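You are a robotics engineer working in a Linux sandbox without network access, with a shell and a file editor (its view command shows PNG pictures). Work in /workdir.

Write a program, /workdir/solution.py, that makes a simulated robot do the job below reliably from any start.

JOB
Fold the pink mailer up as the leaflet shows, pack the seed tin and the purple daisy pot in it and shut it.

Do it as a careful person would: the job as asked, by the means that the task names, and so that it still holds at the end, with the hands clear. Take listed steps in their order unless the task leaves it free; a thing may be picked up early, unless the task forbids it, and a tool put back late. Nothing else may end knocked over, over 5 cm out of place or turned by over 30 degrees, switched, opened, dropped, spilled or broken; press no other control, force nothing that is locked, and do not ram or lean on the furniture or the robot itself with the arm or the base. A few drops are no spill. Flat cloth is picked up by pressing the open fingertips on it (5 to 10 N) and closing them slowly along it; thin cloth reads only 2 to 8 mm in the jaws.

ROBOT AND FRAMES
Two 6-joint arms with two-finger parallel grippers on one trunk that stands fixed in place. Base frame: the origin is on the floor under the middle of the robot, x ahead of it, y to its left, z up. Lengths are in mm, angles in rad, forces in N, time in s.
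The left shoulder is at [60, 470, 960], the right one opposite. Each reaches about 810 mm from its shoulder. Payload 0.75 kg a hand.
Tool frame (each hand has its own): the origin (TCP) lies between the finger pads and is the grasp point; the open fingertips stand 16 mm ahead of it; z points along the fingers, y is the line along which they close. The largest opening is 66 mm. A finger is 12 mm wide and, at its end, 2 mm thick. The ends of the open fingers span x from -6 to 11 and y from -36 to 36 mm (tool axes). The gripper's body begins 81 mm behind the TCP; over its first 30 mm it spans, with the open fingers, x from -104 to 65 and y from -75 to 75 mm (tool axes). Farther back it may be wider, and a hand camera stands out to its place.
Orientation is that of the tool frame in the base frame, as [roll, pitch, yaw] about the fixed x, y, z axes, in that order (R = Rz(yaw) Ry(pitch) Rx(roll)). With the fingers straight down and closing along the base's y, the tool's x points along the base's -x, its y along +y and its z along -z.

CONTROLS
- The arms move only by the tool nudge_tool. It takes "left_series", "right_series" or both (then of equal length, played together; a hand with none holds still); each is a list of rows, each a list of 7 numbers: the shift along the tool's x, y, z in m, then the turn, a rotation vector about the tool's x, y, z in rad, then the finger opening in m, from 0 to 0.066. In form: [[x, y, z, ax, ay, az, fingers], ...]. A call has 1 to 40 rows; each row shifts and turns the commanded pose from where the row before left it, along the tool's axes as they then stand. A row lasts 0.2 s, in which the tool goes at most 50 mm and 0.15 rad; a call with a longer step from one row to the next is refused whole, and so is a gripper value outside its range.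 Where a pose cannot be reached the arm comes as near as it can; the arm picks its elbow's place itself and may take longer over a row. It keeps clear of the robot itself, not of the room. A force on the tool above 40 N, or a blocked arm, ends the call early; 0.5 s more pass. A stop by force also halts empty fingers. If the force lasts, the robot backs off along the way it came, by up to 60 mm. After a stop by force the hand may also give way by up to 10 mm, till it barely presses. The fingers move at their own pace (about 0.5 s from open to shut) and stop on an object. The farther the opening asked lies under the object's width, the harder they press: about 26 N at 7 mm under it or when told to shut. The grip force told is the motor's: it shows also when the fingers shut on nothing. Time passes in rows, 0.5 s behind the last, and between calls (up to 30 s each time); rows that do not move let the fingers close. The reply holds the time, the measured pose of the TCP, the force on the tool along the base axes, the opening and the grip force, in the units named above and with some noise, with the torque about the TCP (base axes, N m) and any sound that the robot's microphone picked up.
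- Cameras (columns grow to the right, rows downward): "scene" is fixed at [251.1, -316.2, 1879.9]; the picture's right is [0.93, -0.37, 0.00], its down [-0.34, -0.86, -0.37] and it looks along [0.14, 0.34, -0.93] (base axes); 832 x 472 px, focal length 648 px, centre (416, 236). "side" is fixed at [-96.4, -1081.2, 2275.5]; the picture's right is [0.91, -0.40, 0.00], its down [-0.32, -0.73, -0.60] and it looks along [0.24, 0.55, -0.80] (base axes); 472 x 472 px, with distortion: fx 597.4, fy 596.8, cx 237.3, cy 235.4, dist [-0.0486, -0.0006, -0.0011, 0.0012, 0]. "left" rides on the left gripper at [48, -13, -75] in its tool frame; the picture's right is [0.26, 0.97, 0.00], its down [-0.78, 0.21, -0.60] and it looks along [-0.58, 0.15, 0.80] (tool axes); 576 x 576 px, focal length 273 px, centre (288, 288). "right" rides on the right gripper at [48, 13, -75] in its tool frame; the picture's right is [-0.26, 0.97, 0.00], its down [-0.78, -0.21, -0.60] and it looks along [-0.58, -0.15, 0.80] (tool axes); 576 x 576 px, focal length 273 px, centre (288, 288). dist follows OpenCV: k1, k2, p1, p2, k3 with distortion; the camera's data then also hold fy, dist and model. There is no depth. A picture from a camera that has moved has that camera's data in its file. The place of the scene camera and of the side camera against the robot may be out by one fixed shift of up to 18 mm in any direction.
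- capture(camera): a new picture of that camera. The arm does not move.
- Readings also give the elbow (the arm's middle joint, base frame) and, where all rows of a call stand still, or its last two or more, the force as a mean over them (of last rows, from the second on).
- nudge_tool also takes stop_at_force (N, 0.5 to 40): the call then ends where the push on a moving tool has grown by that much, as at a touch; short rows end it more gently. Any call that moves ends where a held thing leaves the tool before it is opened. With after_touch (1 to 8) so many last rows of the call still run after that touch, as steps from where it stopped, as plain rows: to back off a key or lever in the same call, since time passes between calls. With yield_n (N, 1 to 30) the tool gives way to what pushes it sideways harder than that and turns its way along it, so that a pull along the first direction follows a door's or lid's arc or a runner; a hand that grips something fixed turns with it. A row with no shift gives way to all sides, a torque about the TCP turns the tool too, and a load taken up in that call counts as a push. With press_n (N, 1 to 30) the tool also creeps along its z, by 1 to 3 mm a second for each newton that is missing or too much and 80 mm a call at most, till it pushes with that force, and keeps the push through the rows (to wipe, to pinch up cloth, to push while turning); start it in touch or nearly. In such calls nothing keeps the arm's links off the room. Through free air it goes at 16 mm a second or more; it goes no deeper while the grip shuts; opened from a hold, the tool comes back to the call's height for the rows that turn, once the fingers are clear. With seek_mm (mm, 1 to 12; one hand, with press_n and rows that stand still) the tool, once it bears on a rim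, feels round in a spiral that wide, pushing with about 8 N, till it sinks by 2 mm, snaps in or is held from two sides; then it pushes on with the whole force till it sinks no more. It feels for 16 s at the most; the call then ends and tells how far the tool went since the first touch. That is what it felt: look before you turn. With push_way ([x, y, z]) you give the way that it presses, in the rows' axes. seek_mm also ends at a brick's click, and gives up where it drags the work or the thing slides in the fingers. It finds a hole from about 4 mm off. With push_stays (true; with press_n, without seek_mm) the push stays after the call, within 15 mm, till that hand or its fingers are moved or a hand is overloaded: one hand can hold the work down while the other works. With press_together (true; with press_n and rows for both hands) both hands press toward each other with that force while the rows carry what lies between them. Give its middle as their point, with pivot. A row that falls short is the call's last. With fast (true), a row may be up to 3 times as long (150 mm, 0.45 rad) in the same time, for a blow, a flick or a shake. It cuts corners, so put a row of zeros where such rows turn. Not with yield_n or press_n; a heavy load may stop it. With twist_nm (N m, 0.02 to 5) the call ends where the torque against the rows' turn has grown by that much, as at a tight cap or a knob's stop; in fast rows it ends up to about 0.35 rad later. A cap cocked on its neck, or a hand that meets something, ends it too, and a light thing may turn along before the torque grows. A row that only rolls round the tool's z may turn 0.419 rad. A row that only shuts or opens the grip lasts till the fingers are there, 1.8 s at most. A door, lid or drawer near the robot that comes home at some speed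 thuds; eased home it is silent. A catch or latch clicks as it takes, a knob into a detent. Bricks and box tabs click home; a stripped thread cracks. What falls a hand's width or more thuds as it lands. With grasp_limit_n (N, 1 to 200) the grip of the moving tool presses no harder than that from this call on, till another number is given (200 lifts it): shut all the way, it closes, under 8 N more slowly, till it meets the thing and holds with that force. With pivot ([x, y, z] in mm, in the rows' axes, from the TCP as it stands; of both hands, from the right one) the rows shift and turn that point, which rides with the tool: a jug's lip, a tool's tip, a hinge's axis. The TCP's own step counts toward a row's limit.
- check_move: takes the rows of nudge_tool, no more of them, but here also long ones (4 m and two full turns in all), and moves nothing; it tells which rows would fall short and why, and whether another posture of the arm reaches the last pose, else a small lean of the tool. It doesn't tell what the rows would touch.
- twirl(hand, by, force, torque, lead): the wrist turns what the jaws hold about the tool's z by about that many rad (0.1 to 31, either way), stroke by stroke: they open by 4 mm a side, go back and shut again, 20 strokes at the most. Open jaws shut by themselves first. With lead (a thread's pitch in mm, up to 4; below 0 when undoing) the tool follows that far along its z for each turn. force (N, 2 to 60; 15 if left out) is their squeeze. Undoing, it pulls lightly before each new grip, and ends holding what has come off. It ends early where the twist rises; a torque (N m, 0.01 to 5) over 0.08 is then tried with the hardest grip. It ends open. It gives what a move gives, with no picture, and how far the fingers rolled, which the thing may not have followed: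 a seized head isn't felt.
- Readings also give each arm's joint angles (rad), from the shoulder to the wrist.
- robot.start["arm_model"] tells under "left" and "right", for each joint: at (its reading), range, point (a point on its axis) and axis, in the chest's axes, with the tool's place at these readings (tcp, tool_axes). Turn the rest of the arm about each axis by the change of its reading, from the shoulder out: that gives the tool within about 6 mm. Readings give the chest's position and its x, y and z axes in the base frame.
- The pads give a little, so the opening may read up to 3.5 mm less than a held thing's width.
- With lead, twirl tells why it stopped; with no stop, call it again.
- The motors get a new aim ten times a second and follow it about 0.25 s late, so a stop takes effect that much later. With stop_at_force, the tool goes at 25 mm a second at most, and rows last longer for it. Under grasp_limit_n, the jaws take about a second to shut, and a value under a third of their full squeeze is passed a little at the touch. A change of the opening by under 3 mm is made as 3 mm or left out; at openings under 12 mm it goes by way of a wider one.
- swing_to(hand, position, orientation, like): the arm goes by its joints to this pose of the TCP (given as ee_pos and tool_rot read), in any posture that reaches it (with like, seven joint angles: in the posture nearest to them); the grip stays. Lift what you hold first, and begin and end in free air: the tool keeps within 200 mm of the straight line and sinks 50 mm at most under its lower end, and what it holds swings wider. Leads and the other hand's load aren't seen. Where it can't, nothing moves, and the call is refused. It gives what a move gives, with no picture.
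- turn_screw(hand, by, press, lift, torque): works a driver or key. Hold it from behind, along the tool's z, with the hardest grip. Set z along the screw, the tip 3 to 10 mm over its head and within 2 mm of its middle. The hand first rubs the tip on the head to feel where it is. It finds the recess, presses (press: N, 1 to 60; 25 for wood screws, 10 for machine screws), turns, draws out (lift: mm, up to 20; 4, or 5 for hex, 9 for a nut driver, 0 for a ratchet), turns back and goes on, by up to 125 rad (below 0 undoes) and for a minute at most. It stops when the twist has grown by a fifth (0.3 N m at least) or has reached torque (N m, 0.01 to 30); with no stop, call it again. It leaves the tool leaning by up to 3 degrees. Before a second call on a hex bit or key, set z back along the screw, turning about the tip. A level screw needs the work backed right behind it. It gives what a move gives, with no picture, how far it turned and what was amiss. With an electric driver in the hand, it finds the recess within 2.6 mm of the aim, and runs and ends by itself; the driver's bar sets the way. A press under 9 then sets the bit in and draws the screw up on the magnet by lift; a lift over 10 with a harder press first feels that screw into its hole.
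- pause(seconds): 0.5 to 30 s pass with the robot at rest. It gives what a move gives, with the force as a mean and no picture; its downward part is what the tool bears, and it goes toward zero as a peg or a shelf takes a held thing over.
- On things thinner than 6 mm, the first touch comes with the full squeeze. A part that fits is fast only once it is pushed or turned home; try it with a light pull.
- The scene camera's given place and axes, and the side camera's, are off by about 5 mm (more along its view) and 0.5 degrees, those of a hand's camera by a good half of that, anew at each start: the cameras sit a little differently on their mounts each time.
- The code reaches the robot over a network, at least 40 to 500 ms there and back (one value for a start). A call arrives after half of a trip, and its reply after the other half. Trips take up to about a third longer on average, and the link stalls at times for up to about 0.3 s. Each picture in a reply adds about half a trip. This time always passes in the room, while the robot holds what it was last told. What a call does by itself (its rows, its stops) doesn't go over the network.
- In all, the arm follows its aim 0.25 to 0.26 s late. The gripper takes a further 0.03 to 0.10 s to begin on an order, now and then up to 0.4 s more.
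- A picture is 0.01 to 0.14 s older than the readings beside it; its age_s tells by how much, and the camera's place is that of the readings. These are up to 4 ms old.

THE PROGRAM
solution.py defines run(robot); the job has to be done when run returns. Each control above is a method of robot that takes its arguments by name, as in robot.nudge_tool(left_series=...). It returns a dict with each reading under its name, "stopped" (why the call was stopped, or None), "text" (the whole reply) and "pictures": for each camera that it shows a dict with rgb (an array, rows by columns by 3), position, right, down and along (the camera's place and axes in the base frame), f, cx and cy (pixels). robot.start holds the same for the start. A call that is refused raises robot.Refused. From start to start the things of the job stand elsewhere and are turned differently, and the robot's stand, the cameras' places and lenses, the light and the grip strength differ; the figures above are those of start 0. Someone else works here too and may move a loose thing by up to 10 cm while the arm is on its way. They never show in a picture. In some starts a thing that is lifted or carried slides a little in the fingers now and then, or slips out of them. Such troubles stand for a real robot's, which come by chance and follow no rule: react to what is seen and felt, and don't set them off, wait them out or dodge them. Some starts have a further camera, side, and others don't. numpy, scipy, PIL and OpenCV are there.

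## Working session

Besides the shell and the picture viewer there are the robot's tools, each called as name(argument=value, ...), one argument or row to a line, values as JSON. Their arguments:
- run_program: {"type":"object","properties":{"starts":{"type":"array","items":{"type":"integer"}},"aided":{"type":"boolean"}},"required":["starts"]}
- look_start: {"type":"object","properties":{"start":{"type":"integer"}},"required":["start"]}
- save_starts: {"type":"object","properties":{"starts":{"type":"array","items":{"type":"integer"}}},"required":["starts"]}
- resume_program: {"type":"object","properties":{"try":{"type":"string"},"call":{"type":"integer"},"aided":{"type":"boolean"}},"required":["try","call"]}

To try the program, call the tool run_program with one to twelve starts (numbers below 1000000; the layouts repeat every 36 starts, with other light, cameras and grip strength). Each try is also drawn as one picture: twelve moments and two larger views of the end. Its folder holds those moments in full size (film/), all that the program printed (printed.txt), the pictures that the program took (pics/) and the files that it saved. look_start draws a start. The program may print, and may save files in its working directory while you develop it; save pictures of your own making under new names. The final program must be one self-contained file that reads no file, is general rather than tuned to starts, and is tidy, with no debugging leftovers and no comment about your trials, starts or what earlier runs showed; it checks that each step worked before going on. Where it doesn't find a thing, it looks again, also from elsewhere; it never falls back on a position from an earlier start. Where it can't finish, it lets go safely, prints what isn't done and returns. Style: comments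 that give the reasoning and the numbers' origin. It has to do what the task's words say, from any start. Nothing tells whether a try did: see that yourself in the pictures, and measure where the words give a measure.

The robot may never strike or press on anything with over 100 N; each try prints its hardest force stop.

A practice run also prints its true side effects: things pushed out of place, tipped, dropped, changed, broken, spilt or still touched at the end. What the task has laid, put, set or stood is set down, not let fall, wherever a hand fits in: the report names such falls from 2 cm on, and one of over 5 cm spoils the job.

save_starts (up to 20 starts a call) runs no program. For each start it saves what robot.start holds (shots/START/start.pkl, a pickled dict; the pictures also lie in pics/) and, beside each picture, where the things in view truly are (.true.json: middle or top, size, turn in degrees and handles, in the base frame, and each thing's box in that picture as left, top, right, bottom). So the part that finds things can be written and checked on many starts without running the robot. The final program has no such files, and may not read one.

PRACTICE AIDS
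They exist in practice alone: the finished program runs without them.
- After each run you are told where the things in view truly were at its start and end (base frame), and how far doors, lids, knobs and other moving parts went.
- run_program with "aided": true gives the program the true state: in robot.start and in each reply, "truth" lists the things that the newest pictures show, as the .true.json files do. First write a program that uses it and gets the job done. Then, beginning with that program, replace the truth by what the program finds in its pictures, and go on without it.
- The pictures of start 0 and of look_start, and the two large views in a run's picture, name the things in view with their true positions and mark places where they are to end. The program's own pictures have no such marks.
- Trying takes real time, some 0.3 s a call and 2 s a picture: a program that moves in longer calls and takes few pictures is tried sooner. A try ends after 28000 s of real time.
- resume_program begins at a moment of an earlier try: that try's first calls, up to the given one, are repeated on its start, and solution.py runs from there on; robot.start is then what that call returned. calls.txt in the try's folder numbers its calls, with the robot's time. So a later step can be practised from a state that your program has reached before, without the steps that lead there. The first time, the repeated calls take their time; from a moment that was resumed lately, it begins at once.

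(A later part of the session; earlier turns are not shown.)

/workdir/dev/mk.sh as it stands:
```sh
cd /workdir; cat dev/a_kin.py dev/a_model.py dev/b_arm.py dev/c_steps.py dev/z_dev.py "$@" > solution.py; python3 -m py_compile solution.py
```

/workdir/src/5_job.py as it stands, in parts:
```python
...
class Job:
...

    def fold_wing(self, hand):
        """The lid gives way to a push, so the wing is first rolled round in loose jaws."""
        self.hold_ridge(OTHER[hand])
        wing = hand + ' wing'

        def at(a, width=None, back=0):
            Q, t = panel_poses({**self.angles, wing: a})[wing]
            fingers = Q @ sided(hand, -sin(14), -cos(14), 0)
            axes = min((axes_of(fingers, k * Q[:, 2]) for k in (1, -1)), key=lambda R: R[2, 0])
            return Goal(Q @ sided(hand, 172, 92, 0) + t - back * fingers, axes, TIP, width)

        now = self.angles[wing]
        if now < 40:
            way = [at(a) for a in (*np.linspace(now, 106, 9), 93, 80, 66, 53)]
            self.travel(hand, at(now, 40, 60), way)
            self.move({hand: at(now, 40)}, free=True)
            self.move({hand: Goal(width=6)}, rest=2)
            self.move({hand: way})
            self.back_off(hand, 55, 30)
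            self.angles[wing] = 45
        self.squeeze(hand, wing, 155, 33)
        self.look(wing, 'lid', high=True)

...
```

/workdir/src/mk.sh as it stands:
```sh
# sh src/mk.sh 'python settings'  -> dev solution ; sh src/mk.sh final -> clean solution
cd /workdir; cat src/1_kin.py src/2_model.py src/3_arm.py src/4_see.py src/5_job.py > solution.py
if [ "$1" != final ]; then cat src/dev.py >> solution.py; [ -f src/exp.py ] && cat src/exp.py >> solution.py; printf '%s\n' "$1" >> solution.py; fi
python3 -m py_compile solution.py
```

View /workdir/runs/065_start21/film.png

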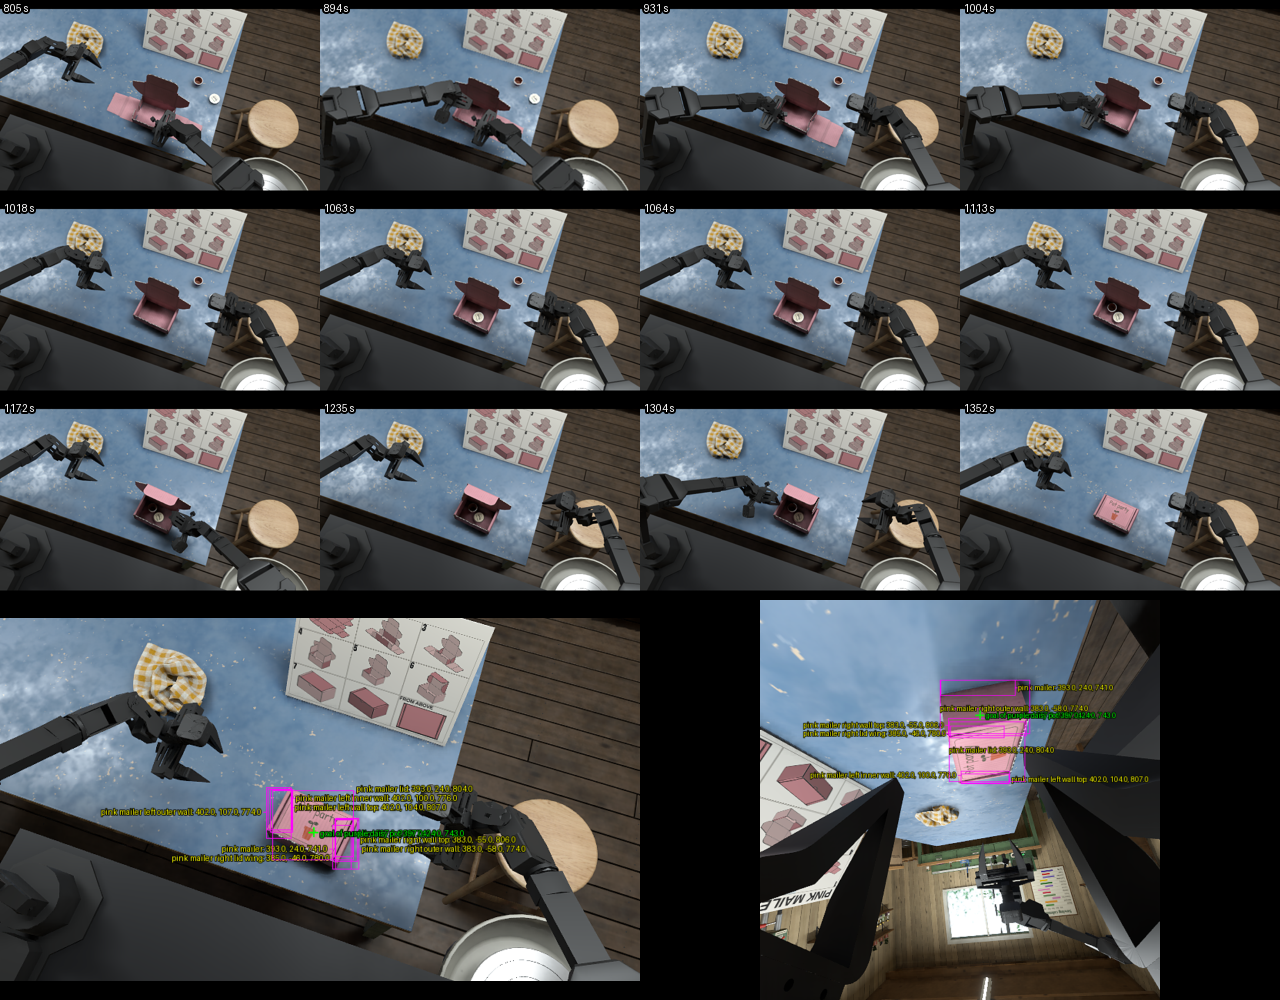

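```bash
cd /workdir; cut -c1-130 runs/065_start21/out.txt | awk '/-- bend the tuck/{f=1} f' | grep -v "release\|hold_ridge\|^#" | sed 's/fold_wing//; s/squeeze/sq/' | awk 'NR<62 || NR>88'
```

```text
-- bend the tuck flap
651 bear_down.travel |r [-7 -93 99] e[-2 -3 -2] F[-4 -4 2]
652 press.bear_down |r [-5 -83 70] e[0 -4 -5] F[-3 -4 2]
655 press.bear_down~ |r [-7 -79 67] e[-2 1 -2] F[-1 -1 9] RI=98
656 press.bear_down |r [-6 -79 66] e[-1 0 -3] F[1 1 13] RT=90 RI=89
660 LOOK [392.1  25.7  -6.6] 
661 grip.travel |l [77 98 229] e[2 -1 4] F[-7 3 1] w49.7 RT=95 RI=86
662 bend_tuck.grip |l [70 53 209] e[-3 -4 1] F[-5 3 2] w49.7
663 grip.pinch |l [71 53 209] e[-1 -4 1] F[-7 1 0] w2.0
664 bend_tuck~ |l [61 53 210] e[-1 -4 1] F[9 -3 -3] w2.0 lid=-5 tuck=8
665 bend_tuck~ |l [51 53 208] e[-2 -4 1] F[6 -3 -1] w2.0 tuck=22
666 bend_tuck~ |l [41 53 204] e[-2 -4 2] F[4 -3 -5] w2.0 tuck=36
667 bend_tuck~ |l [34 54 197] e[-2 -3 1] F[0 -1 2] w2.0 tuck=52
668 bend_tuck~ |l [28 54 188] e[-3 -3 1] F[0 -1 3] w2.0 tuck=67
669 bend_tuck~ |l [26 54 179] e[-2 -3 1] F[0 0 2] w2.0 tuck=83
670 bend_tuck~ |l [24 54 168] e[-3 -3 0] F[-4 2 3] w2.0 tuck=98
671 bend_tuck~ |l [25 54 158] e[-4 -3 0] F[-4 2 4] w2.0 lid=-4 tuck=112
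672 bend_tuck~ |l [30 54 149] e[-3 -3 0] F[-5 1 4] w2.0 tuck=127
673 bend_tuck~ |l [32 54 146] e[-3 -3 -1] F[4 -4 -2] w2.0 tuck=132
674 bend_tuck~ |l [29 54 154] e[-1 -3 -1] F[5 -1 -2] w2.0 tuck=119
675 bend_tuck~ |l [26 54 164] e[-1 -3 0] F[4 -4 -1] w2.0 tuck=104
676 bend_tuck~ |l [25 54 174] e[-2 -3 0] F[5 -4 -1] w2.0 tuck=89
677 bend_tuck |l [27 54 184] e[-3 -3 0] F[1 -1 1] w2.0 tuck=74
678 bend_tuck.back_off |l [29 56 186] e[0 -1 1] F[0 0 -4] w35.8 tuck=71
679 bend_tuck.back_off |l [11 106 194] e[3 -1 1] F[5 -3 -5] w35.8
683 LOOK [392.6  24.4  -7.1] tuck=71 lid=-4
-- fold the left lid wing
684 .travel |l [60 154 135] e[-1 3 1] F[-6 1 2] w40.0
685  |l [56 91 117] e[-3 -1 -2] F[-6 2 2] w40.0
686  |l [60 90 118] e[0 -2 -1] F[-7 1 2] w5.8
687 ~ |l [58 93 124] e[2 1 4] F[7 -1 -5] w5.8 lid=-6 LW=3
688 ~ |l [56 92 124] e[4 1 4] F[5 0 -4] w5.9 LW=12
689 ~ |l [52 89 123] e[4 1 3] F[5 -1 -5] w6.1 LW=25
690 ~ |l [48 86 124] e[3 1 4] F[5 -1 -7] w6.1 LW=38
691 ~ |l [45 81 123] e[3 0 2] F[-4 4 4] w6.1 LW=52
692 ~ |l [43 77 122] e[3 0 1] F[-2 4 3] w6.1 LW=65
693 ~ |l [43 73 121] e[3 0 0] F[-3 4 3] w6.1 LW=78
694 ~ |l [42 69 120] e[2 1 -1] F[-2 5 2] w5.9 LW=92
695 ~ |l [41 70 121] e[2 0 0] F[3 -6 -6] w5.9 LW=89
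696 ~ |l [41 74 122] e[1 0 1] F[4 -4 -6] w5.9 LW=75
697 ~ |l [42 78 124] e[2 -1 3] F[4 -4 -7] w5.8 LW=62
698 ~ |l [45 81 124] e[2 -2 3] F[5 -4 -7] w5.8 LW=49
699  |l [45 83 123] e[1 -1 3] F[2 -1 3] w5.8 back=90 LW=45
700 .back_off |l [44 82 123] e[0 -2 2] F[0 -1 3] w29.7
701 .back_off |l [-5 121 147] e[4 -4 2] F[4 -3 -4] w29.7
702 sq.travel |l [48 137 118] e[2 0 -1] F[-7 1 2] w43.7
703 .sq |l [46 106 102] e[1 0 -1] F[-6 1 4] w43.7
707 .sq~ |l [41 82 105] e[2 -1 2] F[9 -1 -4] w43.7 LW=72
708 .sq~ |l [40 63 105] e[3 5 0] F[-6 5 2] w36.7 LW=110
709 .sq |l [44 49 103] e[2 5 -1] F[-7 4 2] w19.3 lid=-8 LW=147
710 .sq |l [54 48 102] e[3 4 -1] F[-4 5 4] w4.9 lid=-5 LW=172
711 .sq~ |l [26 56 106] e[1 -2 1] F[6 -3 -5] w36.9 LW=120
712 .sq |l [26 96 105] e[1 -1 0] F[7 -2 -4] w42.8 LW=93
713 sq.back_off |l [50 142 127] e[2 1 0] F[7 -1 -4] w42.8
717 LOOK [392.6  23.7  -7.1] LW=93 lid=-6
-- fold the right lid wing
723 LOOK [392.7  23.   -7.2] 
724 bear_down.travel |l [-5 89 101] e[0 0 0] F[-5 3 1]
725 press.bear_down |l [-3 81 74] e[2 1 -1] F[-5 3 2]
729 press.bear_down~ |l [-3 78 70] e[2 -2 1] F[0 1 5]
730 press.bear_down |l [-3 78 69] e[2 -2 0] F[4 -2 16]
763 sq.back_off |r [51 -140 127] e[2 1 0] F[6 4 -4] w42.8 RO=89
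767 LOOK [392.7  24.6  -7. ] RW=93 lid=-6
-- shut the lid
768 shut_lid.travel |r [41 -24 211] e[0 0 -6] F[-6 -8 -2] w38.9
772 shut_lid~ |r [48 -23 198] e[1 1 3] F[1 1 3] w38.9
773 shut_lid~ |r [45 -24 177] e[2 0 5] F[2 2 5] w46.1 tuck=95
774 shut_lid~ |r [38 -23 164] e[4 1 8] F[6 7 3] w36.9 lid=-3 tuck=120
775 shut_lid~ |r [16 -21 157] e[0 3 8] F[5 6 2] w26.1 lid=6 tuck=122
776 shut_lid~ |r [0 -19 149] e[0 5 8] F[5 6 3] w23.8 lid=16 tuck=126
777 shut_lid~ |r [-16 -19 138] e[-2 5 9] F[4 7 4] w24.1 lid=28 tuck=122
778 shut_lid~ |r [-31 -18 124] e[-5 6 8] F[2 5 4] w24.1 lid=41
779 shut_lid~ |r [-41 -18 107] e[-8 6 6] F[-1 1 8] w24.1 lid=54 tuck=120
780 shut_lid~ |r [-49 -18 93] e[-6 6 6] F[-1 3 5] w24.3 lid=65 tuck=116
781 shut_lid |r [-50 -18 88] e[-5 6 6] F[-1 4 4] w24.5 lid=68 tuck=114
782 shut_lid~ |r [-19 -24 98] e[6 0 3] F[4 8 -2] w52.0 lid=66 tuck=105
783 shut_lid~ |r [-24 -26 86] e[4 -2 2] F[1 0 3] w52.0 lid=77 tuck=101
784 shut_lid~ |r [-26 -25 74] e[4 -1 1] F[1 1 4] w51.8 lid=86 tuck=93
785 shut_lid |r [-27 -27 67] e[3 -3 -3] F[3 3 8] w52.6 lid=91 tuck=88
786 shut_lid~ |r [-27 -24 88] e[3 0 -1] F[0 -2 -4] w51.8
787 shut_lid |r [-27 -24 128] e[3 0 -2] F[-1 0 -5] w51.8
794 LOOK [392.7  24.3  -6.6] lid=91 tuck=88
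```

```bash
cd /workdir; sh src/mk.sh 'CHUNK=5'
```

```text
(no output)
```

run_program(
  starts=[7,33,12],
  aided=true,
)

```text
start 7: the program ran to its end; ended at 252 s after 139 calls; force stops 0; side effects: none; picture: runs/066_start7/film.png
truly, at the start (base frame, mm): pink mailer middle [384.0, 85.0, 741.0], turned -68.0 degrees; seed tin middle [313.0, -127.0, 749.0], turned -131.0 degrees; pink mailer inside top [387.0, 87.0, 743.0], turned -68.0 degrees; purple daisy pot middle [637.0, -179.0, 758.0], turned -119.0 degrees; pink mailer right front ear middle [343.0, -43.0, 741.0], turned to -0.0 degrees (shut 90.0, open 0.0); pink mailer front wall middle [304.0, 53.0, 741.0], turned to 0.0 degrees (shut 90.0, open 0.0); pink mailer left outer wall middle [341.0, 193.0, 741.0], turned to -0.0 degrees (shut 90.0, open 0.0); pink mailer left front ear middle [266.0, 150.0, 741.0], turned to -0.0 degrees (shut 90.0, open 0.0); pink mailer right inner wall middle [453.0, -88.0, 741.0], turned to 0.0 degrees (shut 90.0, open 0.0); pink mailer right wall top middle [440.0, -56.0, 741.0], turned to 0.0 degrees (shut 90.0, open 0.0); pink mailer left wall top middle [327.0, 226.0, 741.0], turned to 0.0 degrees (shut 90.0, open 0.0); pink mailer right outer wall middle [427.0, -22.0, 741.0], turned to -0.0 degrees (shut 90.0, open 0.0); pink mailer back wall middle [464.0, 117.0, 741.0], turned to -0.0 degrees (shut 90.0, open 0.0); pink mailer left back ear middle [424.0, 213.0, 741.0], turned to 0.0 degrees (shut 90.0, open 0.0); pink mailer left inner wall middle [314.0, 259.0, 741.0], turned to 0.0 degrees (shut 90.0, open 0.0); pink mailer right back ear middle [501.0, 20.0, 741.0], turned to 0.0 degrees (shut 90.0, open 0.0)
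truly, at the end (base frame, mm): pink mailer middle [354.0, 47.0, 742.0], turned -81.0 degrees; seed tin middle [559.0, -250.0, 749.0], turned -174.0 degrees; pink mailer inside top [358.0, 47.0, 743.0], turned -81.0 degrees; purple daisy pot middle [637.0, -179.0, 758.0], turned -119.0 degrees; pink mailer left inner wall middle [324.0, 232.0, 742.0], turned to -0.0 degrees (shut 90.0, open 0.0); pink mailer left wall top middle [330.0, 197.0, 742.0], turned to -0.0 degrees (shut 90.0, open 0.0); pink mailer right inner wall middle [384.0, -138.0, 742.0], turned to -0.0 degrees (shut 90.0, open 0.0); pink mailer left outer wall middle [336.0, 161.0, 742.0], turned to 0.0 degrees (shut 90.0, open 0.0); pink mailer right wall top middle [379.0, -103.0, 742.0], turned to -0.0 degrees (shut 90.0, open 0.0); pink mailer left back ear middle [422.0, 163.0, 742.0], turned to 0.0 degrees (shut 90.0, open 0.0); pink mailer right outer wall middle [373.0, -68.0, 742.0], turned to 0.0 degrees (shut 90.0, open 0.0); pink mailer right front ear middle [287.0, -69.0, 742.0], turned to 0.0 degrees (shut 90.0, open 0.0); pink mailer left front ear middle [254.0, 136.0, 742.0], turned to 0.0 degrees (shut 90.0, open 0.0); pink mailer right back ear middle [455.0, -42.0, 742.0], turned to 0.0 degrees (shut 90.0, open 0.0); pink mailer left lid wing middle [508.0, 169.0, 742.0], turned to 0.0 degrees (shut 90.0, open 0.0); pink mailer back wall middle [440.0, 61.0, 742.0], turned to -0.0 degrees (shut 90.0, open 0.0)
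truly, parts that move: pink mailer right front ear turns from 90 (shut) to 0 (open) degrees: -0 at the start, -0 to -0 on the way, 0 at the end; pink mailer front wall turns from 90 (shut) to 0 (open) degrees: 0 at the start, 0 to 0.1 on the way, 0 at the end; pink mailer left outer wall turns from 90 (shut) to 0 (open) degrees: -0 at the start, -0 to -0 on the way, 0 at the end; pink mailer left front ear turns from 90 (shut) to 0 (open) degrees: -0 at the start, -0 to -0 on the way, 0 at the end; pink mailer right inner wall turns from 90 (shut) to 0 (open) degrees: 0 at the start, 0 to 0 on the way, -0 at the end; pink mailer right wall top turns from 90 (shut) to 0 (open) degrees: 0 at the start, 0 to 0 on the way, -0 at the end; pink mailer left wall top turns from 90 (shut) to 0 (open) degrees: 0 at the start, 0 to 0 on the way, -0 at the end; pink mailer right outer wall turns from 90 (shut) to 0 (open) degrees: -0 at the start, -0 to -0 on the way, 0 at the end

start 33: the program ran to its end; ended at 266 s after 101 calls; force stops 0; side effects: none; picture: runs/066_start33/film.png
truly, at the start (base frame, mm): pink mailer middle [398.0, 203.0, 741.0], turned -88.0 degrees; seed tin middle [549.0, -132.0, 749.0], turned 6.0 degrees; pink mailer inside top [402.0, 203.0, 743.0], turned -88.0 degrees; purple daisy pot middle [509.0, -26.0, 758.0], turned 112.0 degrees; pink mailer left outer wall middle [395.0, 319.0, 741.0], turned to -0.0 degrees (shut 90.0, open 0.0); pink mailer left wall top middle [394.0, 355.0, 741.0], turned to 0.0 degrees (shut 90.0, open 0.0); pink mailer left back ear middle [481.0, 309.0, 741.0], turned to 0.0 degrees (shut 90.0, open 0.0); pink mailer left front ear middle [310.0, 305.0, 741.0], turned to -0.0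 degrees (shut 90.0, open 0.0); pink mailer back wall middle [485.0, 205.0, 741.0], turned to -0.0 degrees (shut 90.0, open 0.0); pink mailer left inner wall middle [393.0, 390.0, 741.0], turned to 0.0 degrees (shut 90.0, open 0.0); pink mailer front wall middle [312.0, 201.0, 741.0], turned to 0.0 degrees (shut 90.0, open 0.0); pink mailer left lid wing middle [567.0, 304.0, 741.0], turned to 0.0 degrees (shut 90.0, open 0.0); pink mailer lid middle [570.0, 208.0, 741.0], turned to -0.0 degrees (shut 90.0, open 0.0); pink mailer right outer wall middle [401.0, 87.0, 741.0], turned to -0.0 degrees (shut 90.0, open 0.0); pink mailer right back ear middle [486.0, 102.0, 741.0], turned to 0.0 degrees (shut 90.0, open 0.0); pink mailer right front ear middle [316.0, 97.0, 741.0], turned to -0.0 degrees (shut 90.0, open 0.0)
truly, at the end (base frame, mm): pink mailer middle [398.0, 203.0, 741.0], turned -88.0 degrees; seed tin middle [549.0, -132.0, 749.0], turned 6.0 degrees; pink mailer inside top [402.0, 203.0, 743.0], turned -88.0 degrees; purple daisy pot middle [509.0, -26.0, 758.0], turned 112.0 degrees; pink mailer left outer wall middle [395.0, 319.0, 741.0], turned to -0.0 degrees (shut 90.0, open 0.0); pink mailer left wall top middle [394.0, 355.0, 741.0], turned to 0.0 degrees (shut 90.0, open 0.0); pink mailer left back ear middle [481.0, 309.0, 741.0], turned to 0.0 degrees (shut 90.0, open 0.0); pink mailer left front ear middle [310.0, 305.0, 741.0], turned to -0.0 degrees (shut 90.0, open 0.0); pink mailer back wall middle [485.0, 205.0, 741.0], turned to -0.0 degrees (shut 90.0, open 0.0); pink mailer left inner wall middle [393.0, 390.0, 741.0], turned to 0.0 degrees (shut 90.0, open 0.0); pink mailer front wall middle [312.0, 201.0, 741.0], turned to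 0.0 degrees (shut 90.0, open 0.0); pink mailer left lid wing middle [567.0, 304.0, 741.0], turned to 0.0 degrees (shut 90.0, open 0.0); pink mailer lid middle [570.0, 208.0, 741.0], turned to -0.0 degrees (shut 90.0, open 0.0); pink mailer right outer wall middle [401.0, 87.0, 741.0], turned to -0.0 degrees (shut 90.0, open 0.0); pink mailer right back ear middle [486.0, 102.0, 741.0], turned to 0.0 degrees (shut 90.0, open 0.0); pink mailer right front ear middle [316.0, 97.0, 741.0], turned to -0.0 degrees (shut 90.0, open 0.0)
truly, parts that move: pink mailer left outer wall turns from 90 (shut) to 0 (open) degrees: -0 at the start, -0 to -0 on the way, -0 at the end; pink mailer left wall top turns from 90 (shut) to 0 (open) degrees: 0 at the start, 0 to 0 on the way, 0 at the end; pink mailer left back ear turns from 90 (shut) to 0 (open) degrees: 0 at the start, 0 to 0 on the way, 0 at the end; pink mailer left front ear turns from 90 (shut) to 0 (open) degrees: -0 at the start, -0 to -0 on the way, -0 at the end; pink mailer back wall turns from 90 (shut) to 0 (open) degrees: -0 at the start, -0 to -0 on the way, -0 at the end; pink mailer left inner wall turns from 90 (shut) to 0 (open) degrees: 0 at the start, 0 to 0 on the way, 0 at the end; pink mailer front wall turns from 90 (shut) to 0 (open) degrees: 0 at the start, 0 to 0 on the way, 0 at the end; pink mailer left lid wing turns from 90 (shut) to 0 (open) degrees: 0 at the start, 0 to 0 on the way, 0 at the end

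start 12: the program ran to its end; ended at 268 s after 154 calls; force stops 0; side effects: none; picture: runs/066_start12/film.png
truly, at the start (base frame, mm): pink mailer middle [301.0, 15.0, 741.0], turned -87.0 degrees; seed tin middle [578.0, -105.0, 749.0], turned -116.0 degrees; pink mailer inside top [305.0, 15.0, 743.0], turned -87.0 degrees; purple daisy pot middle [452.0, -187.0, 758.0], turned -37.0 degrees; pink mailer right inner wall middle [312.0, -172.0, 741.0], turned to 0.0 degrees (shut 90.0, open 0.0); pink mailer right wall top middle [309.0, -137.0, 741.0], turned to 0.0 degrees (shut 90.0, open 0.0); pink mailer right back ear middle [392.0, -84.0, 741.0], turned to 0.0 degrees (shut 90.0, open 0.0); pink mailer left outer wall middle [294.0, 131.0, 741.0], turned to -0.0 degrees (shut 90.0, open 0.0); pink mailer left front ear middle [210.0, 114.0, 741.0], turned to -0.0 degrees (shut 90.0, open 0.0); pink mailer left wall top middle [292.0, 167.0, 741.0], turned to 0.0 degrees (shut 90.0, open 0.0); pink mailer right outer wall middle [307.0, -101.0, 741.0], turned to -0.0 degrees (shut 90.0, open 0.0); pink mailer right lid wing middle [477.0, -71.0, 741.0], turned to 0.0 degrees (shut 90.0, open 0.0); pink mailer front wall middle [215.0, 10.0, 741.0], turned to -0.0 degrees (shut 90.0, open 0.0); pink mailer left back ear middle [379.0, 124.0, 741.0], turned to 0.0 degrees (shut 90.0, open 0.0); pink mailer left inner wall middle [290.0, 202.0, 741.0], turned to 0.0 degrees (shut 90.0, open 0.0); pink mailer back wall middle [387.0, 20.0, 741.0], turned to -0.0 degrees (shut 90.0, open 0.0)
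truly, at the end (base frame, mm): pink mailer middle [301.0, 15.0, 741.0], turned -87.0 degrees; seed tin middle [557.0, -257.0, 749.0], turned -116.0 degrees; pink mailer inside top [305.0, 15.0, 743.0], turned -87.0 degrees; purple daisy pot middle [651.0, -256.0, 758.0], turned -44.0 degrees; pink mailer right inner wall middle [312.0, -172.0, 742.0], turned to -0.0 degrees (shut 90.0, open 0.0); pink mailer right wall top middle [309.0, -137.0, 742.0], turned to -0.0 degrees (shut 90.0, open 0.0); pink mailer left inner wall middle [290.0, 202.0, 742.0], turned to -0.0 degrees (shut 90.0, open 0.0); pink mailer left wall top middle [292.0, 167.0, 742.0], turned to -0.0 degrees (shut 90.0, open 0.0); pink mailer right outer wall middle [307.0, -101.0, 742.0], turned to 0.0 degrees (shut 90.0, open 0.0); pink mailer left outer wall middle [294.0, 131.0, 742.0], turned to 0.0 degrees (shut 90.0, open 0.0); pink mailer right back ear middle [392.0, -84.0, 742.0], turned to 0.0 degrees (shut 90.0, open 0.0); pink mailer left back ear middle [379.0, 124.0, 742.0], turned to 0.0 degrees (shut 90.0, open 0.0); pink mailer right front ear middle [222.0, -94.0, 742.0], turned to 0.0 degrees (shut 90.0, open 0.0); pink mailer left front ear middle [210.0, 114.0, 742.0], turned to 0.0 degrees (shut 90.0, open 0.0); pink mailer left lid wing middle [466.0, 121.0, 742.0], turned to 0.0 degrees (shut 90.0, open 0.0); pink mailer right lid wing middle [477.0, -71.0, 742.0], turned to 0.0 degrees (shut 90.0, open 0.0)
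truly, parts that move: pink mailer right inner wall turns from 90 (shut) to 0 (open) degrees: 0 at the start, 0 to 0 on the way, -0 at the end; pink mailer right wall top turns from 90 (shut) to 0 (open) degrees: 0 at the start, 0 to 0 on the way, -0 at the end; pink mailer right back ear turns from 90 (shut) to 0 (open) degrees: 0 at the start, 0 to 0 on the way, 0 at the end; pink mailer left outer wall turns from 90 (shut) to 0 (open) degrees: -0 at the start, -0 to -0 on the way, 0 at the end; pink mailer left front ear turns from 90 (shut) to 0 (open) degrees: -0 at the start, -0 to -0 on the way, 0 at the end; pink mailer left wall top turns from 90 (shut) to 0 (open) degrees: 0 at the start, 0 to 0 on the way, -0 at the end; pink mailer right outer wall turns from 90 (shut) to 0 (open) degrees: -0 at the start, -0 to -0 on the way, 0 at the end; pink mailer right lid wing turns from 90 (shut) to 0 (open) degrees: 0 at the start, 0 to 0 on the way, 0 at the end
```

```bash
cd /workdir; for d in runs/066*; do echo $d; grep -v "left the tool\|find the\|aside" $d/sum.txt | cut -c1-150; done
```

```text
runs/066_start12
   cal [-0.9 -0.   0.   1.4  1.   0.6] [-1.3 -0.6  0.1  5.  -0.7 -2.6] 12 err [0.9 2.6 0.5]
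NOT DONE draw the blank into reach
runs/066_start33
runs/066_start7
   cal [ 0.4 -0.2  0.4 -1.3  0.1  0. ] [-0.8 -0.  -0.2  1.9  2.3 -2.6] 11 err [-3.8  1.  -0.2]
NOT DONE draw the blank into reach
```

```bash
cd /workdir; awk '/-- draw the/{f=1} f' runs/066_start7/out.txt | cut -c1-150 | head -42; echo; awk '/-- draw the/{f=1} f' runs/066_start12/out.txt | cut -c1-150 | sed -n 8,20p; cat runs/066_start33/sum.txt | cut -c1-200; grep SIGHT runs/066_start33/out.txt | head -14 | cut -c1-100
```

```text
-- draw the blank into reach
60 bear_down.travel |l [45 45 35] e[0 1 0] F[-1 2 2] box(3,-2,0,t0)
61 slide.bear_down |l [44 47 9] e[-1 3 -2] F[-2 3 3] box(3,-2,0,t0)
64 slide.bear_down |l [45 45 4] e[0 1 -1] F[0 0 16] box(3,-2,0,t0)
65 bear_down.travel |r [2 -57 36] e[-3 1 1] F[-5 -3 3] box(3,-2,0,t0)
66 slide.bear_down |r [3 -57 11] e[-2 1 0] F[-5 -3 5] box(3,-2,0,t0)
70 slide.bear_down |r [6 -60 4] e[1 -1 -1] F[-3 -2 16] box(3,-2,0,t0)
71 slide~ |l [22 29 4] e[1 2 -1] F[1 -1 6] |r [-32 -71 4] e[0 -3 -1] F[4 2 5] box(3,-2,0,t0)
72 slide~ |l [-2 11 4] e[2 1 -1] F[-1 2 16] |r [-70 -79 3] e[-1 -2 -2] F[4 2 6] box(3,-2,0,t0)
73 slide |l [-22 -2 4] e[1 2 -1] F[-1 2 17] |r [-100 -86 4] e[-2 -2 -1] F[4 2 7] box(3,-2,0,t0)
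74 slide |l [-23 0 4] e[-1 2 -1] F[1 -3 5] |r [-102 -89 4] e[-2 -2 -1] F[3 3 7] box(3,-2,0,t0)
75 slide.release |l [-21 -4 37] e[1 -2 2] F[2 -5 -5] box(3,-2,0,t0)
76 slide.release |r [-101 -86 35] e[-1 0 0] F[4 3 -6] box(3,-2,0,t0)
81 LOOK [384.   85.2  21.8] 
82 bear_down.travel |l [45 45 33] e[-1 1 -2] F[-3 3 3]
83 slide.bear_down |l [45 45 11] e[-1 1 0] F[-3 3 4]
84 slide.bear_down |l [46 45 4] e[0 1 -1] F[-2 2 17]
85 bear_down.travel |r [1 -59 33] e[-4 -1 -2] F[-5 -3 4]
86 slide.bear_down |r [4 -58 10] e[0 0 -1] F[-4 -2 4]
87 slide.bear_down |r [5 -57 4] e[0 1 -1] F[-4 -2 16]
88 slide~ |l [22 30 4] e[2 2 -1] F[3 -2 8] |r [-36 -70 4] e[-2 -4 -1] F[4 2 7]
89 slide~ |l [-4 14 4] e[2 3 -1] F[-1 1 10] |r [-70 -80 4] e[2 -6 -1] F[9 6 2] box(-21,-11,-7,t0)
90 slide |l [-25 0 4] e[1 1 -1] F[-1 2 16] |r [-102 -86 4] e[0 -5 -1] F[4 2 7] box(-24,-13,-7,t0)
91 slide |l [-25 1 4] e[0 1 -1] F[1 -2 13] |r [-103 -89 4] e[-1 -3 -1] F[3 3 8] box(-24,-13,-7,t0)
92 slide.release |l [-25 0 34] e[-1 0 -1] F[2 -3 -6] box(-24,-13,-7,t0)
93 slide.release |r [-104 -85 34] e[-2 0 -1] F[5 4 -7] box(-24,-13,-7,t0)
98 LOOK [366.8  64.6  14.4] 
99 bear_down.travel |l [40 50 36] e[2 1 1] F[-2 2 2]
100 slide.bear_down |l [38 49 12] e[-1 0 1] F[-2 3 3]
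101 slide.bear_down |l [38 48 4] e[-1 -1 -1] F[-2 1 16]
102 bear_down.travel |r [11 -58 34] e[0 0 -1] F[-4 -4 3]
103 slide.bear_down |r [10 -57 11] e[-1 1 0] F[-4 -3 3]
104 slide.bear_down |r [13 -58 4] e[1 0 -1] F[-4 -2 16]
105 slide~ |l [16 35 4] e[1 2 -1] F[2 -3 4] |r [-26 -73 2] e[-1 -5 -3] F[8 7 1]
106 slide |l [-9 20 5] e[1 3 0] F[3 -3 3] |r [-60 -84 3] e[2 -5 -2] F[7 6 2] box(-13,-13,-4,t0)
107 slide |l [-6 15 4] e[3 1 -1] F[-1 3 18] |r [-59 -83 2] e[5 -8 -3] F[-5 -7 20] box(-14,-13,-4,t0)
108 slide |l [-10 19 4] e[1 3 -1] F[2 -3 4] |r [-58 -83 2] e[8 -10 -3] F[-5 -10 21] box(-14,-13,-4,t0)
109 slide |l [-11 16 4] e[0 1 -1] F[-2 2 17] |r [-59 -83 2] e[10 -13 -3] F[10 3 5] box(-14,-13,-4,t0)
110 slide |l [-12 18 4] e[-1 2 -1] F[1 -2 4] |r [-60 -83 2] e[-2 -1 -3] F[-5 -3 15] box(-14,-13,-4,t0)
111 slide.release |l [-11 14 39] e[0 -2 4] F[3 -4 -5] box(-14,-13,-4,t0)
112 slide.release |r [-61 -82 36] e[-2 1 1] F[4 3 -6] box(-14,-13,-5,t0)
117 LOOK [355.9  48.7   9.7] 

97 slide |l [46 68 4] e[0 2 -1] F[-2 2 17] |r [32 -42 5] e[0 2 0] F[-2 -4 16] box(-1,-3,-1,t0)
98 slide |l [46 70 4] e[0 3 -1] F[1 -3 7] |r [34 -40 5] e[1 1 0] F[-2 -3 17] box(-1,-3,-1,t0)
99 slide.release |l [47 68 35] e[1 0 0] F[3 -3 -6] box(-1,-3,-1,t0)
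100 slide.release |r [33 -39 38] e[1 3 3] F[3 4 -6] box(-1,-3,-1,t0)
105 LOOK [300.7  15.    3.1] 
106 bear_down.travel |l [27 57 36] e[-1 1 1] F[-2 4 3]
107 slide.bear_down |l [28 57 12] e[0 0 1] F[-2 3 4]
108 slide.bear_down |l [28 56 4] e[0 -1 -1] F[-1 1 16]
109 bear_down.travel |r [22 -51 35] e[0 2 0] F[-4 -4 2]
110 slide.bear_down |r [22 -54 11] e[0 -1 0] F[-3 -4 4]
111 slide.bear_down |r [24 -52 5] e[2 1 0] F[0 0 15]
112 slide |l [48 70 4] e[1 1 -1] F[-3 1 17] |r [36 -40 5] e[1 0 0] F[-2 -3 17]
113 slide |l [49 71 4] e[1 1 -1] F[-3 1 18] |r [36 -40 5] e[0 1 0] F[-4 -2 17]
trying again to find the mailer: the hands had too few good views of the blank
trying again to find the mailer: the hands had too few good views of the blank
trying again to find the mailer: the hands had too few good views of the blank
trying again to find the mailer: the hands had too few good views of the blank
NOT DONE find the mailer
7 SIGHT left True [407.1 203.4   2.3] [-0.1 -0.  -0.  -1.5 -1.   0.4]
9 SIGHT left True [403.2 206.    0.9] [-0.2 -0.  -0.2 -1.3 -0.6 -0.9]
11 SIGHT left True [404.6 204.5   1.6] [ 0.1 -0.1  0.1 -1.3 -1.3 -0.2]
13 SIGHT left True [405.4 204.6   1.8] [ 0.  -0.1  0.  -1.2 -1.3 -0. ]
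15 SIGHT left True [404.5 205.3   1.8] [ 0.  -0.1  0.2 -1.3 -1.3 -0.1]
17 SIGHT left True [404.8 205.    1.9] [ 0.  -0.1  0.1 -1.2 -1.3 -0. ]
20 SIGHT right True [401.6 201.1   1.2] [-0.9  0.3  0.1  0.5 -0.2 -3.7]
22 SIGHT right True [401.  200.4   1. ] [-0.8  0.3 -0.1  0.2  0.1 -3.1]
33 SIGHT left True [407.5 203.1   2.3] [-0.1 -0.  -0.  -1.4 -1.1  0.4]
35 SIGHT left True [403.7 205.7   1.1] [-0.2  0.  -0.2 -1.3 -0.7 -0.8]
37 SIGHT left True [405.2 204.2   1.6] [ 0.1 -0.   0.  -1.2 -1.3 -0.2]
39 SIGHT left True [405.7 204.4   1.8] [ 0.   0.  -0.  -1.2 -1.3 -0. ]
41 SIGHT left True [404.6 205.3   1.8] [ 0.  -0.1  0.2 -1.3 -1.3 -0.1]
43 SIGHT left True [404.9 205.    1.9] [ 0.  -0.1  0.1 -1.2 -1.3 -0. ]
```

```bash
cd /workdir; ls src dev; wc -l src/*.py; cat src/mk.sh; cat src/all.sh; cat src/1_kin.py
```

```text
dev:
a_kin.py
a_model.py
b_arm.py
bot1.py
bot2.py
c_steps.py
card0.py
chk.sh
e1.py
e10.py
e11.py
e12.py
e13.py
e14.py
e15.py
e16.py
e17.py
e18.py
e19.py
e2.py
e20.py
e21.py
e22.py
e23.py
e24.py
e25.py
e26.py
e27.py
e28.py
e29.py
e3.py
e30.py
e31.py
e32.py
e33.py
e34.py
e35.py
e4.py
e5.py
e6.py
e7.py
e8.py
e9.py
end.py
fake.py
kin0.py
last.sh
lib0.py
lib1.py
mk.sh
mont.py
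qs.py
srch.py
viz.py
z_dev.py

src:
1_kin.py
2_model.py
3_arm.py
4_see.py
5_job.py
all.sh
dev.py
fake.py
mk.sh
  132 src/1_kin.py
   65 src/2_model.py
  355 src/3_arm.py
  301 src/4_see.py
  738 src/5_job.py
  155 src/dev.py
   67 src/fake.py
 1813 total
# sh src/mk.sh 'python settings'  -> dev solution ; sh src/mk.sh final -> clean solution
cd /workdir; cat src/1_kin.py src/2_model.py src/3_arm.py src/4_see.py src/5_job.py > solution.py
if [ "$1" != final ]; then cat src/dev.py >> solution.py; [ -f src/exp.py ] && cat src/exp.py >> solution.py; printf '%s\n' "$1" >> solution.py; fi
python3 -m py_compile solution.py
export OMP_NUM_THREADS=1 OPENBLAS_NUM_THREADS=1; cd /workdir
(for n in $(seq 0 2 35); do D=a python3 src/fake.py $n $1; grep PATH tmp/drya/sum.txt; done > tmp/d0.txt 2>&1 &  for n in $(seq 1 2 35); do D=b python3 src/fake.py $n $1;  grep PATH tmp/dryb/sum.txt; done > tmp/d1.txt 2>&1; wait); cat tmp/d0.txt tmp/d1.txt | sed 's/.JUMP[^,]*]\x27//' | cut -c1-200
import re

import cv2
import numpy as np
from scipy.optimize import least_squares
from scipy.spatial.distance import cdist
from scipy.spatial.transform import Rotation

LEFT, RIGHT = 'left', 'right'
SIDE = {LEFT: 1, RIGHT: -1}
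OTHER = {LEFT: RIGHT, RIGHT: LEFT}
TABLE = 740.0
UP = np.array([0, 0, 1.0])


def vec(*v):
    return np.array(v, float)


def unit(v):
    return np.asarray(v, float) / np.linalg.norm(v)


def turn(v):
    """Rotation matrix of a rotation vector."""
    return cv2.Rodrigues(np.asarray(v, float))[0]


def turn_of(R):
    return Rotation.from_matrix(R).as_rotvec()


def yawed(a):
    return turn((0, 0, a))


def pointing(azimuth, dip, roll=0.0):
    """Tool axes for fingers that point along a compass direction, `dip` degrees
    below level. At roll 0 the jaws close level and the hand camera is underneath."""
    return yawed(np.radians(azimuth)) @ turn((0, np.radians(90 + dip), 0)) @ yawed(np.radians(roll))


def axes_of(z, y):
    """Tool axes for fingers that point along z and close as nearly as can be along y."""
    z = unit(z)
    y = unit(y - z * (y @ z))
    return np.column_stack([np.cross(y, z), y, z])


def cos(degrees):
    return np.cos(np.radians(degrees))


def sin(degrees):
    return np.sin(np.radians(degrees))


def sided(hand, u, v, z):
    """A point given for the left hand, mirrored if the hand is the right one."""
    return vec(u, v * SIDE[hand], z)


def sided_axes(hand, azimuth, dip, roll=0.0):
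    return pointing(azimuth * SIDE[hand], dip, roll * SIDE[hand])


UPPER_ARM, FOREARM, HAND = vec(60, 0, 300), 300.0, 200.0
JOINT_RANGE = np.array([[-3.054, 3.054], [-1.815, 1.221], [0.035, 3.106],
                        [-3.054, 3.054], [-1.832, 2.199], [-3.054, 3.054]])
WRIST_TO_TOOL = np.array([[0, 0, 1], [0, 1, 0], [-1, 0, 0.]])


def shoulder(hand):
    return vec(60, 470 * SIDE[hand], 960)


def chain(hand, q):
    """TCP, tool axes, and a point on and the direction of each joint's axis."""
    s = SIDE[hand]
    R1 = yawed(-s * q[0])
    R2 = R1 @ turn((0, q[1], 0))
    R3 = R2 @ turn((0, q[2] - np.pi / 2, 0))
    R4 = R3 @ turn((-s * q[3], 0, 0))
    R5 = R4 @ turn((0, q[4], 0))
    R = R5 @ turn((-s * q[5], 0, 0)) @ WRIST_TO_TOOL
    base = shoulder(hand)
    elbow = base + R2 @ UPPER_ARM
    wrist = elbow + FOREARM * R3[:, 0]
    points = np.array([base, base, elbow, wrist, wrist, wrist])
    axes = np.array([-s * R1[:, 2], R2[:, 1], R3[:, 1], -s * R4[:, 0], R5[:, 1], -s * R[:, 2]])
    return wrist + HAND * R[:, 2], R, points, axes


def forward(hand, q):
    return chain(hand, q)[:2]


def reach_to(hand, wrist):
    """The first three joints for this place of the wrist; None if it is too far."""
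    d = wrist - shoulder(hand)
    far, upper = np.linalg.norm(d), np.linalg.norm(UPPER_ARM)
    if far > upper + FOREARM - 0.01:
        return None
    bend = np.arctan2(UPPER_ARM[0], UPPER_ARM[2])
    return vec(-SIDE[hand] * np.arctan2(d[1], d[0]),
               np.pi / 2 - np.arctan2(d[2], np.hypot(d[0], d[1])) - bend
               - np.arccos((upper ** 2 + far ** 2 - FOREARM ** 2) / (2 * upper * far)),
               np.pi + bend - np.arccos((upper ** 2 + FOREARM ** 2 - far ** 2) / (2 * upper * FOREARM)))


def postures(hand, p, R):
    """Both wrist postures that put the TCP at this pose; none if it is too far."""
    s, q = SIDE[hand], reach_to(hand, p - HAND * R[:, 2])
    if q is None:
        return []
    M = (yawed(-s * q[0]) @ turn((0, q[1] + q[2] - np.pi / 2, 0))).T @ R @ WRIST_TO_TOOL.T
    a, b, c = np.arctan2(M[1, 0], -M[2, 0]), np.arccos(np.clip(M[0, 0], -1, 1)), np.arctan2(M[0, 1], M[0, 2])
    return [vec(*q, wrap(-s * (a + k)), b * sign, wrap(-s * (c + k))) for k, sign in ((0, 1), (np.pi, -1))]


def wrap(a):
    return (a + np.pi) % (2 * np.pi) - np.pi


def nearest_posture(hand, p, R, near):
    """The posture for this pose that the arm comes to from `near` without a jump."""
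    options = [near + wrap(q - near) for q in postures(hand, p, R)]
    return min(options, key=lambda q: abs(q - near).sum()) if options else None


def in_range(q, margin=0.0):
    return bool((q > JOINT_RANGE[:, 0] + margin).all() and (q < JOINT_RANGE[:, 1] - margin).all())
```

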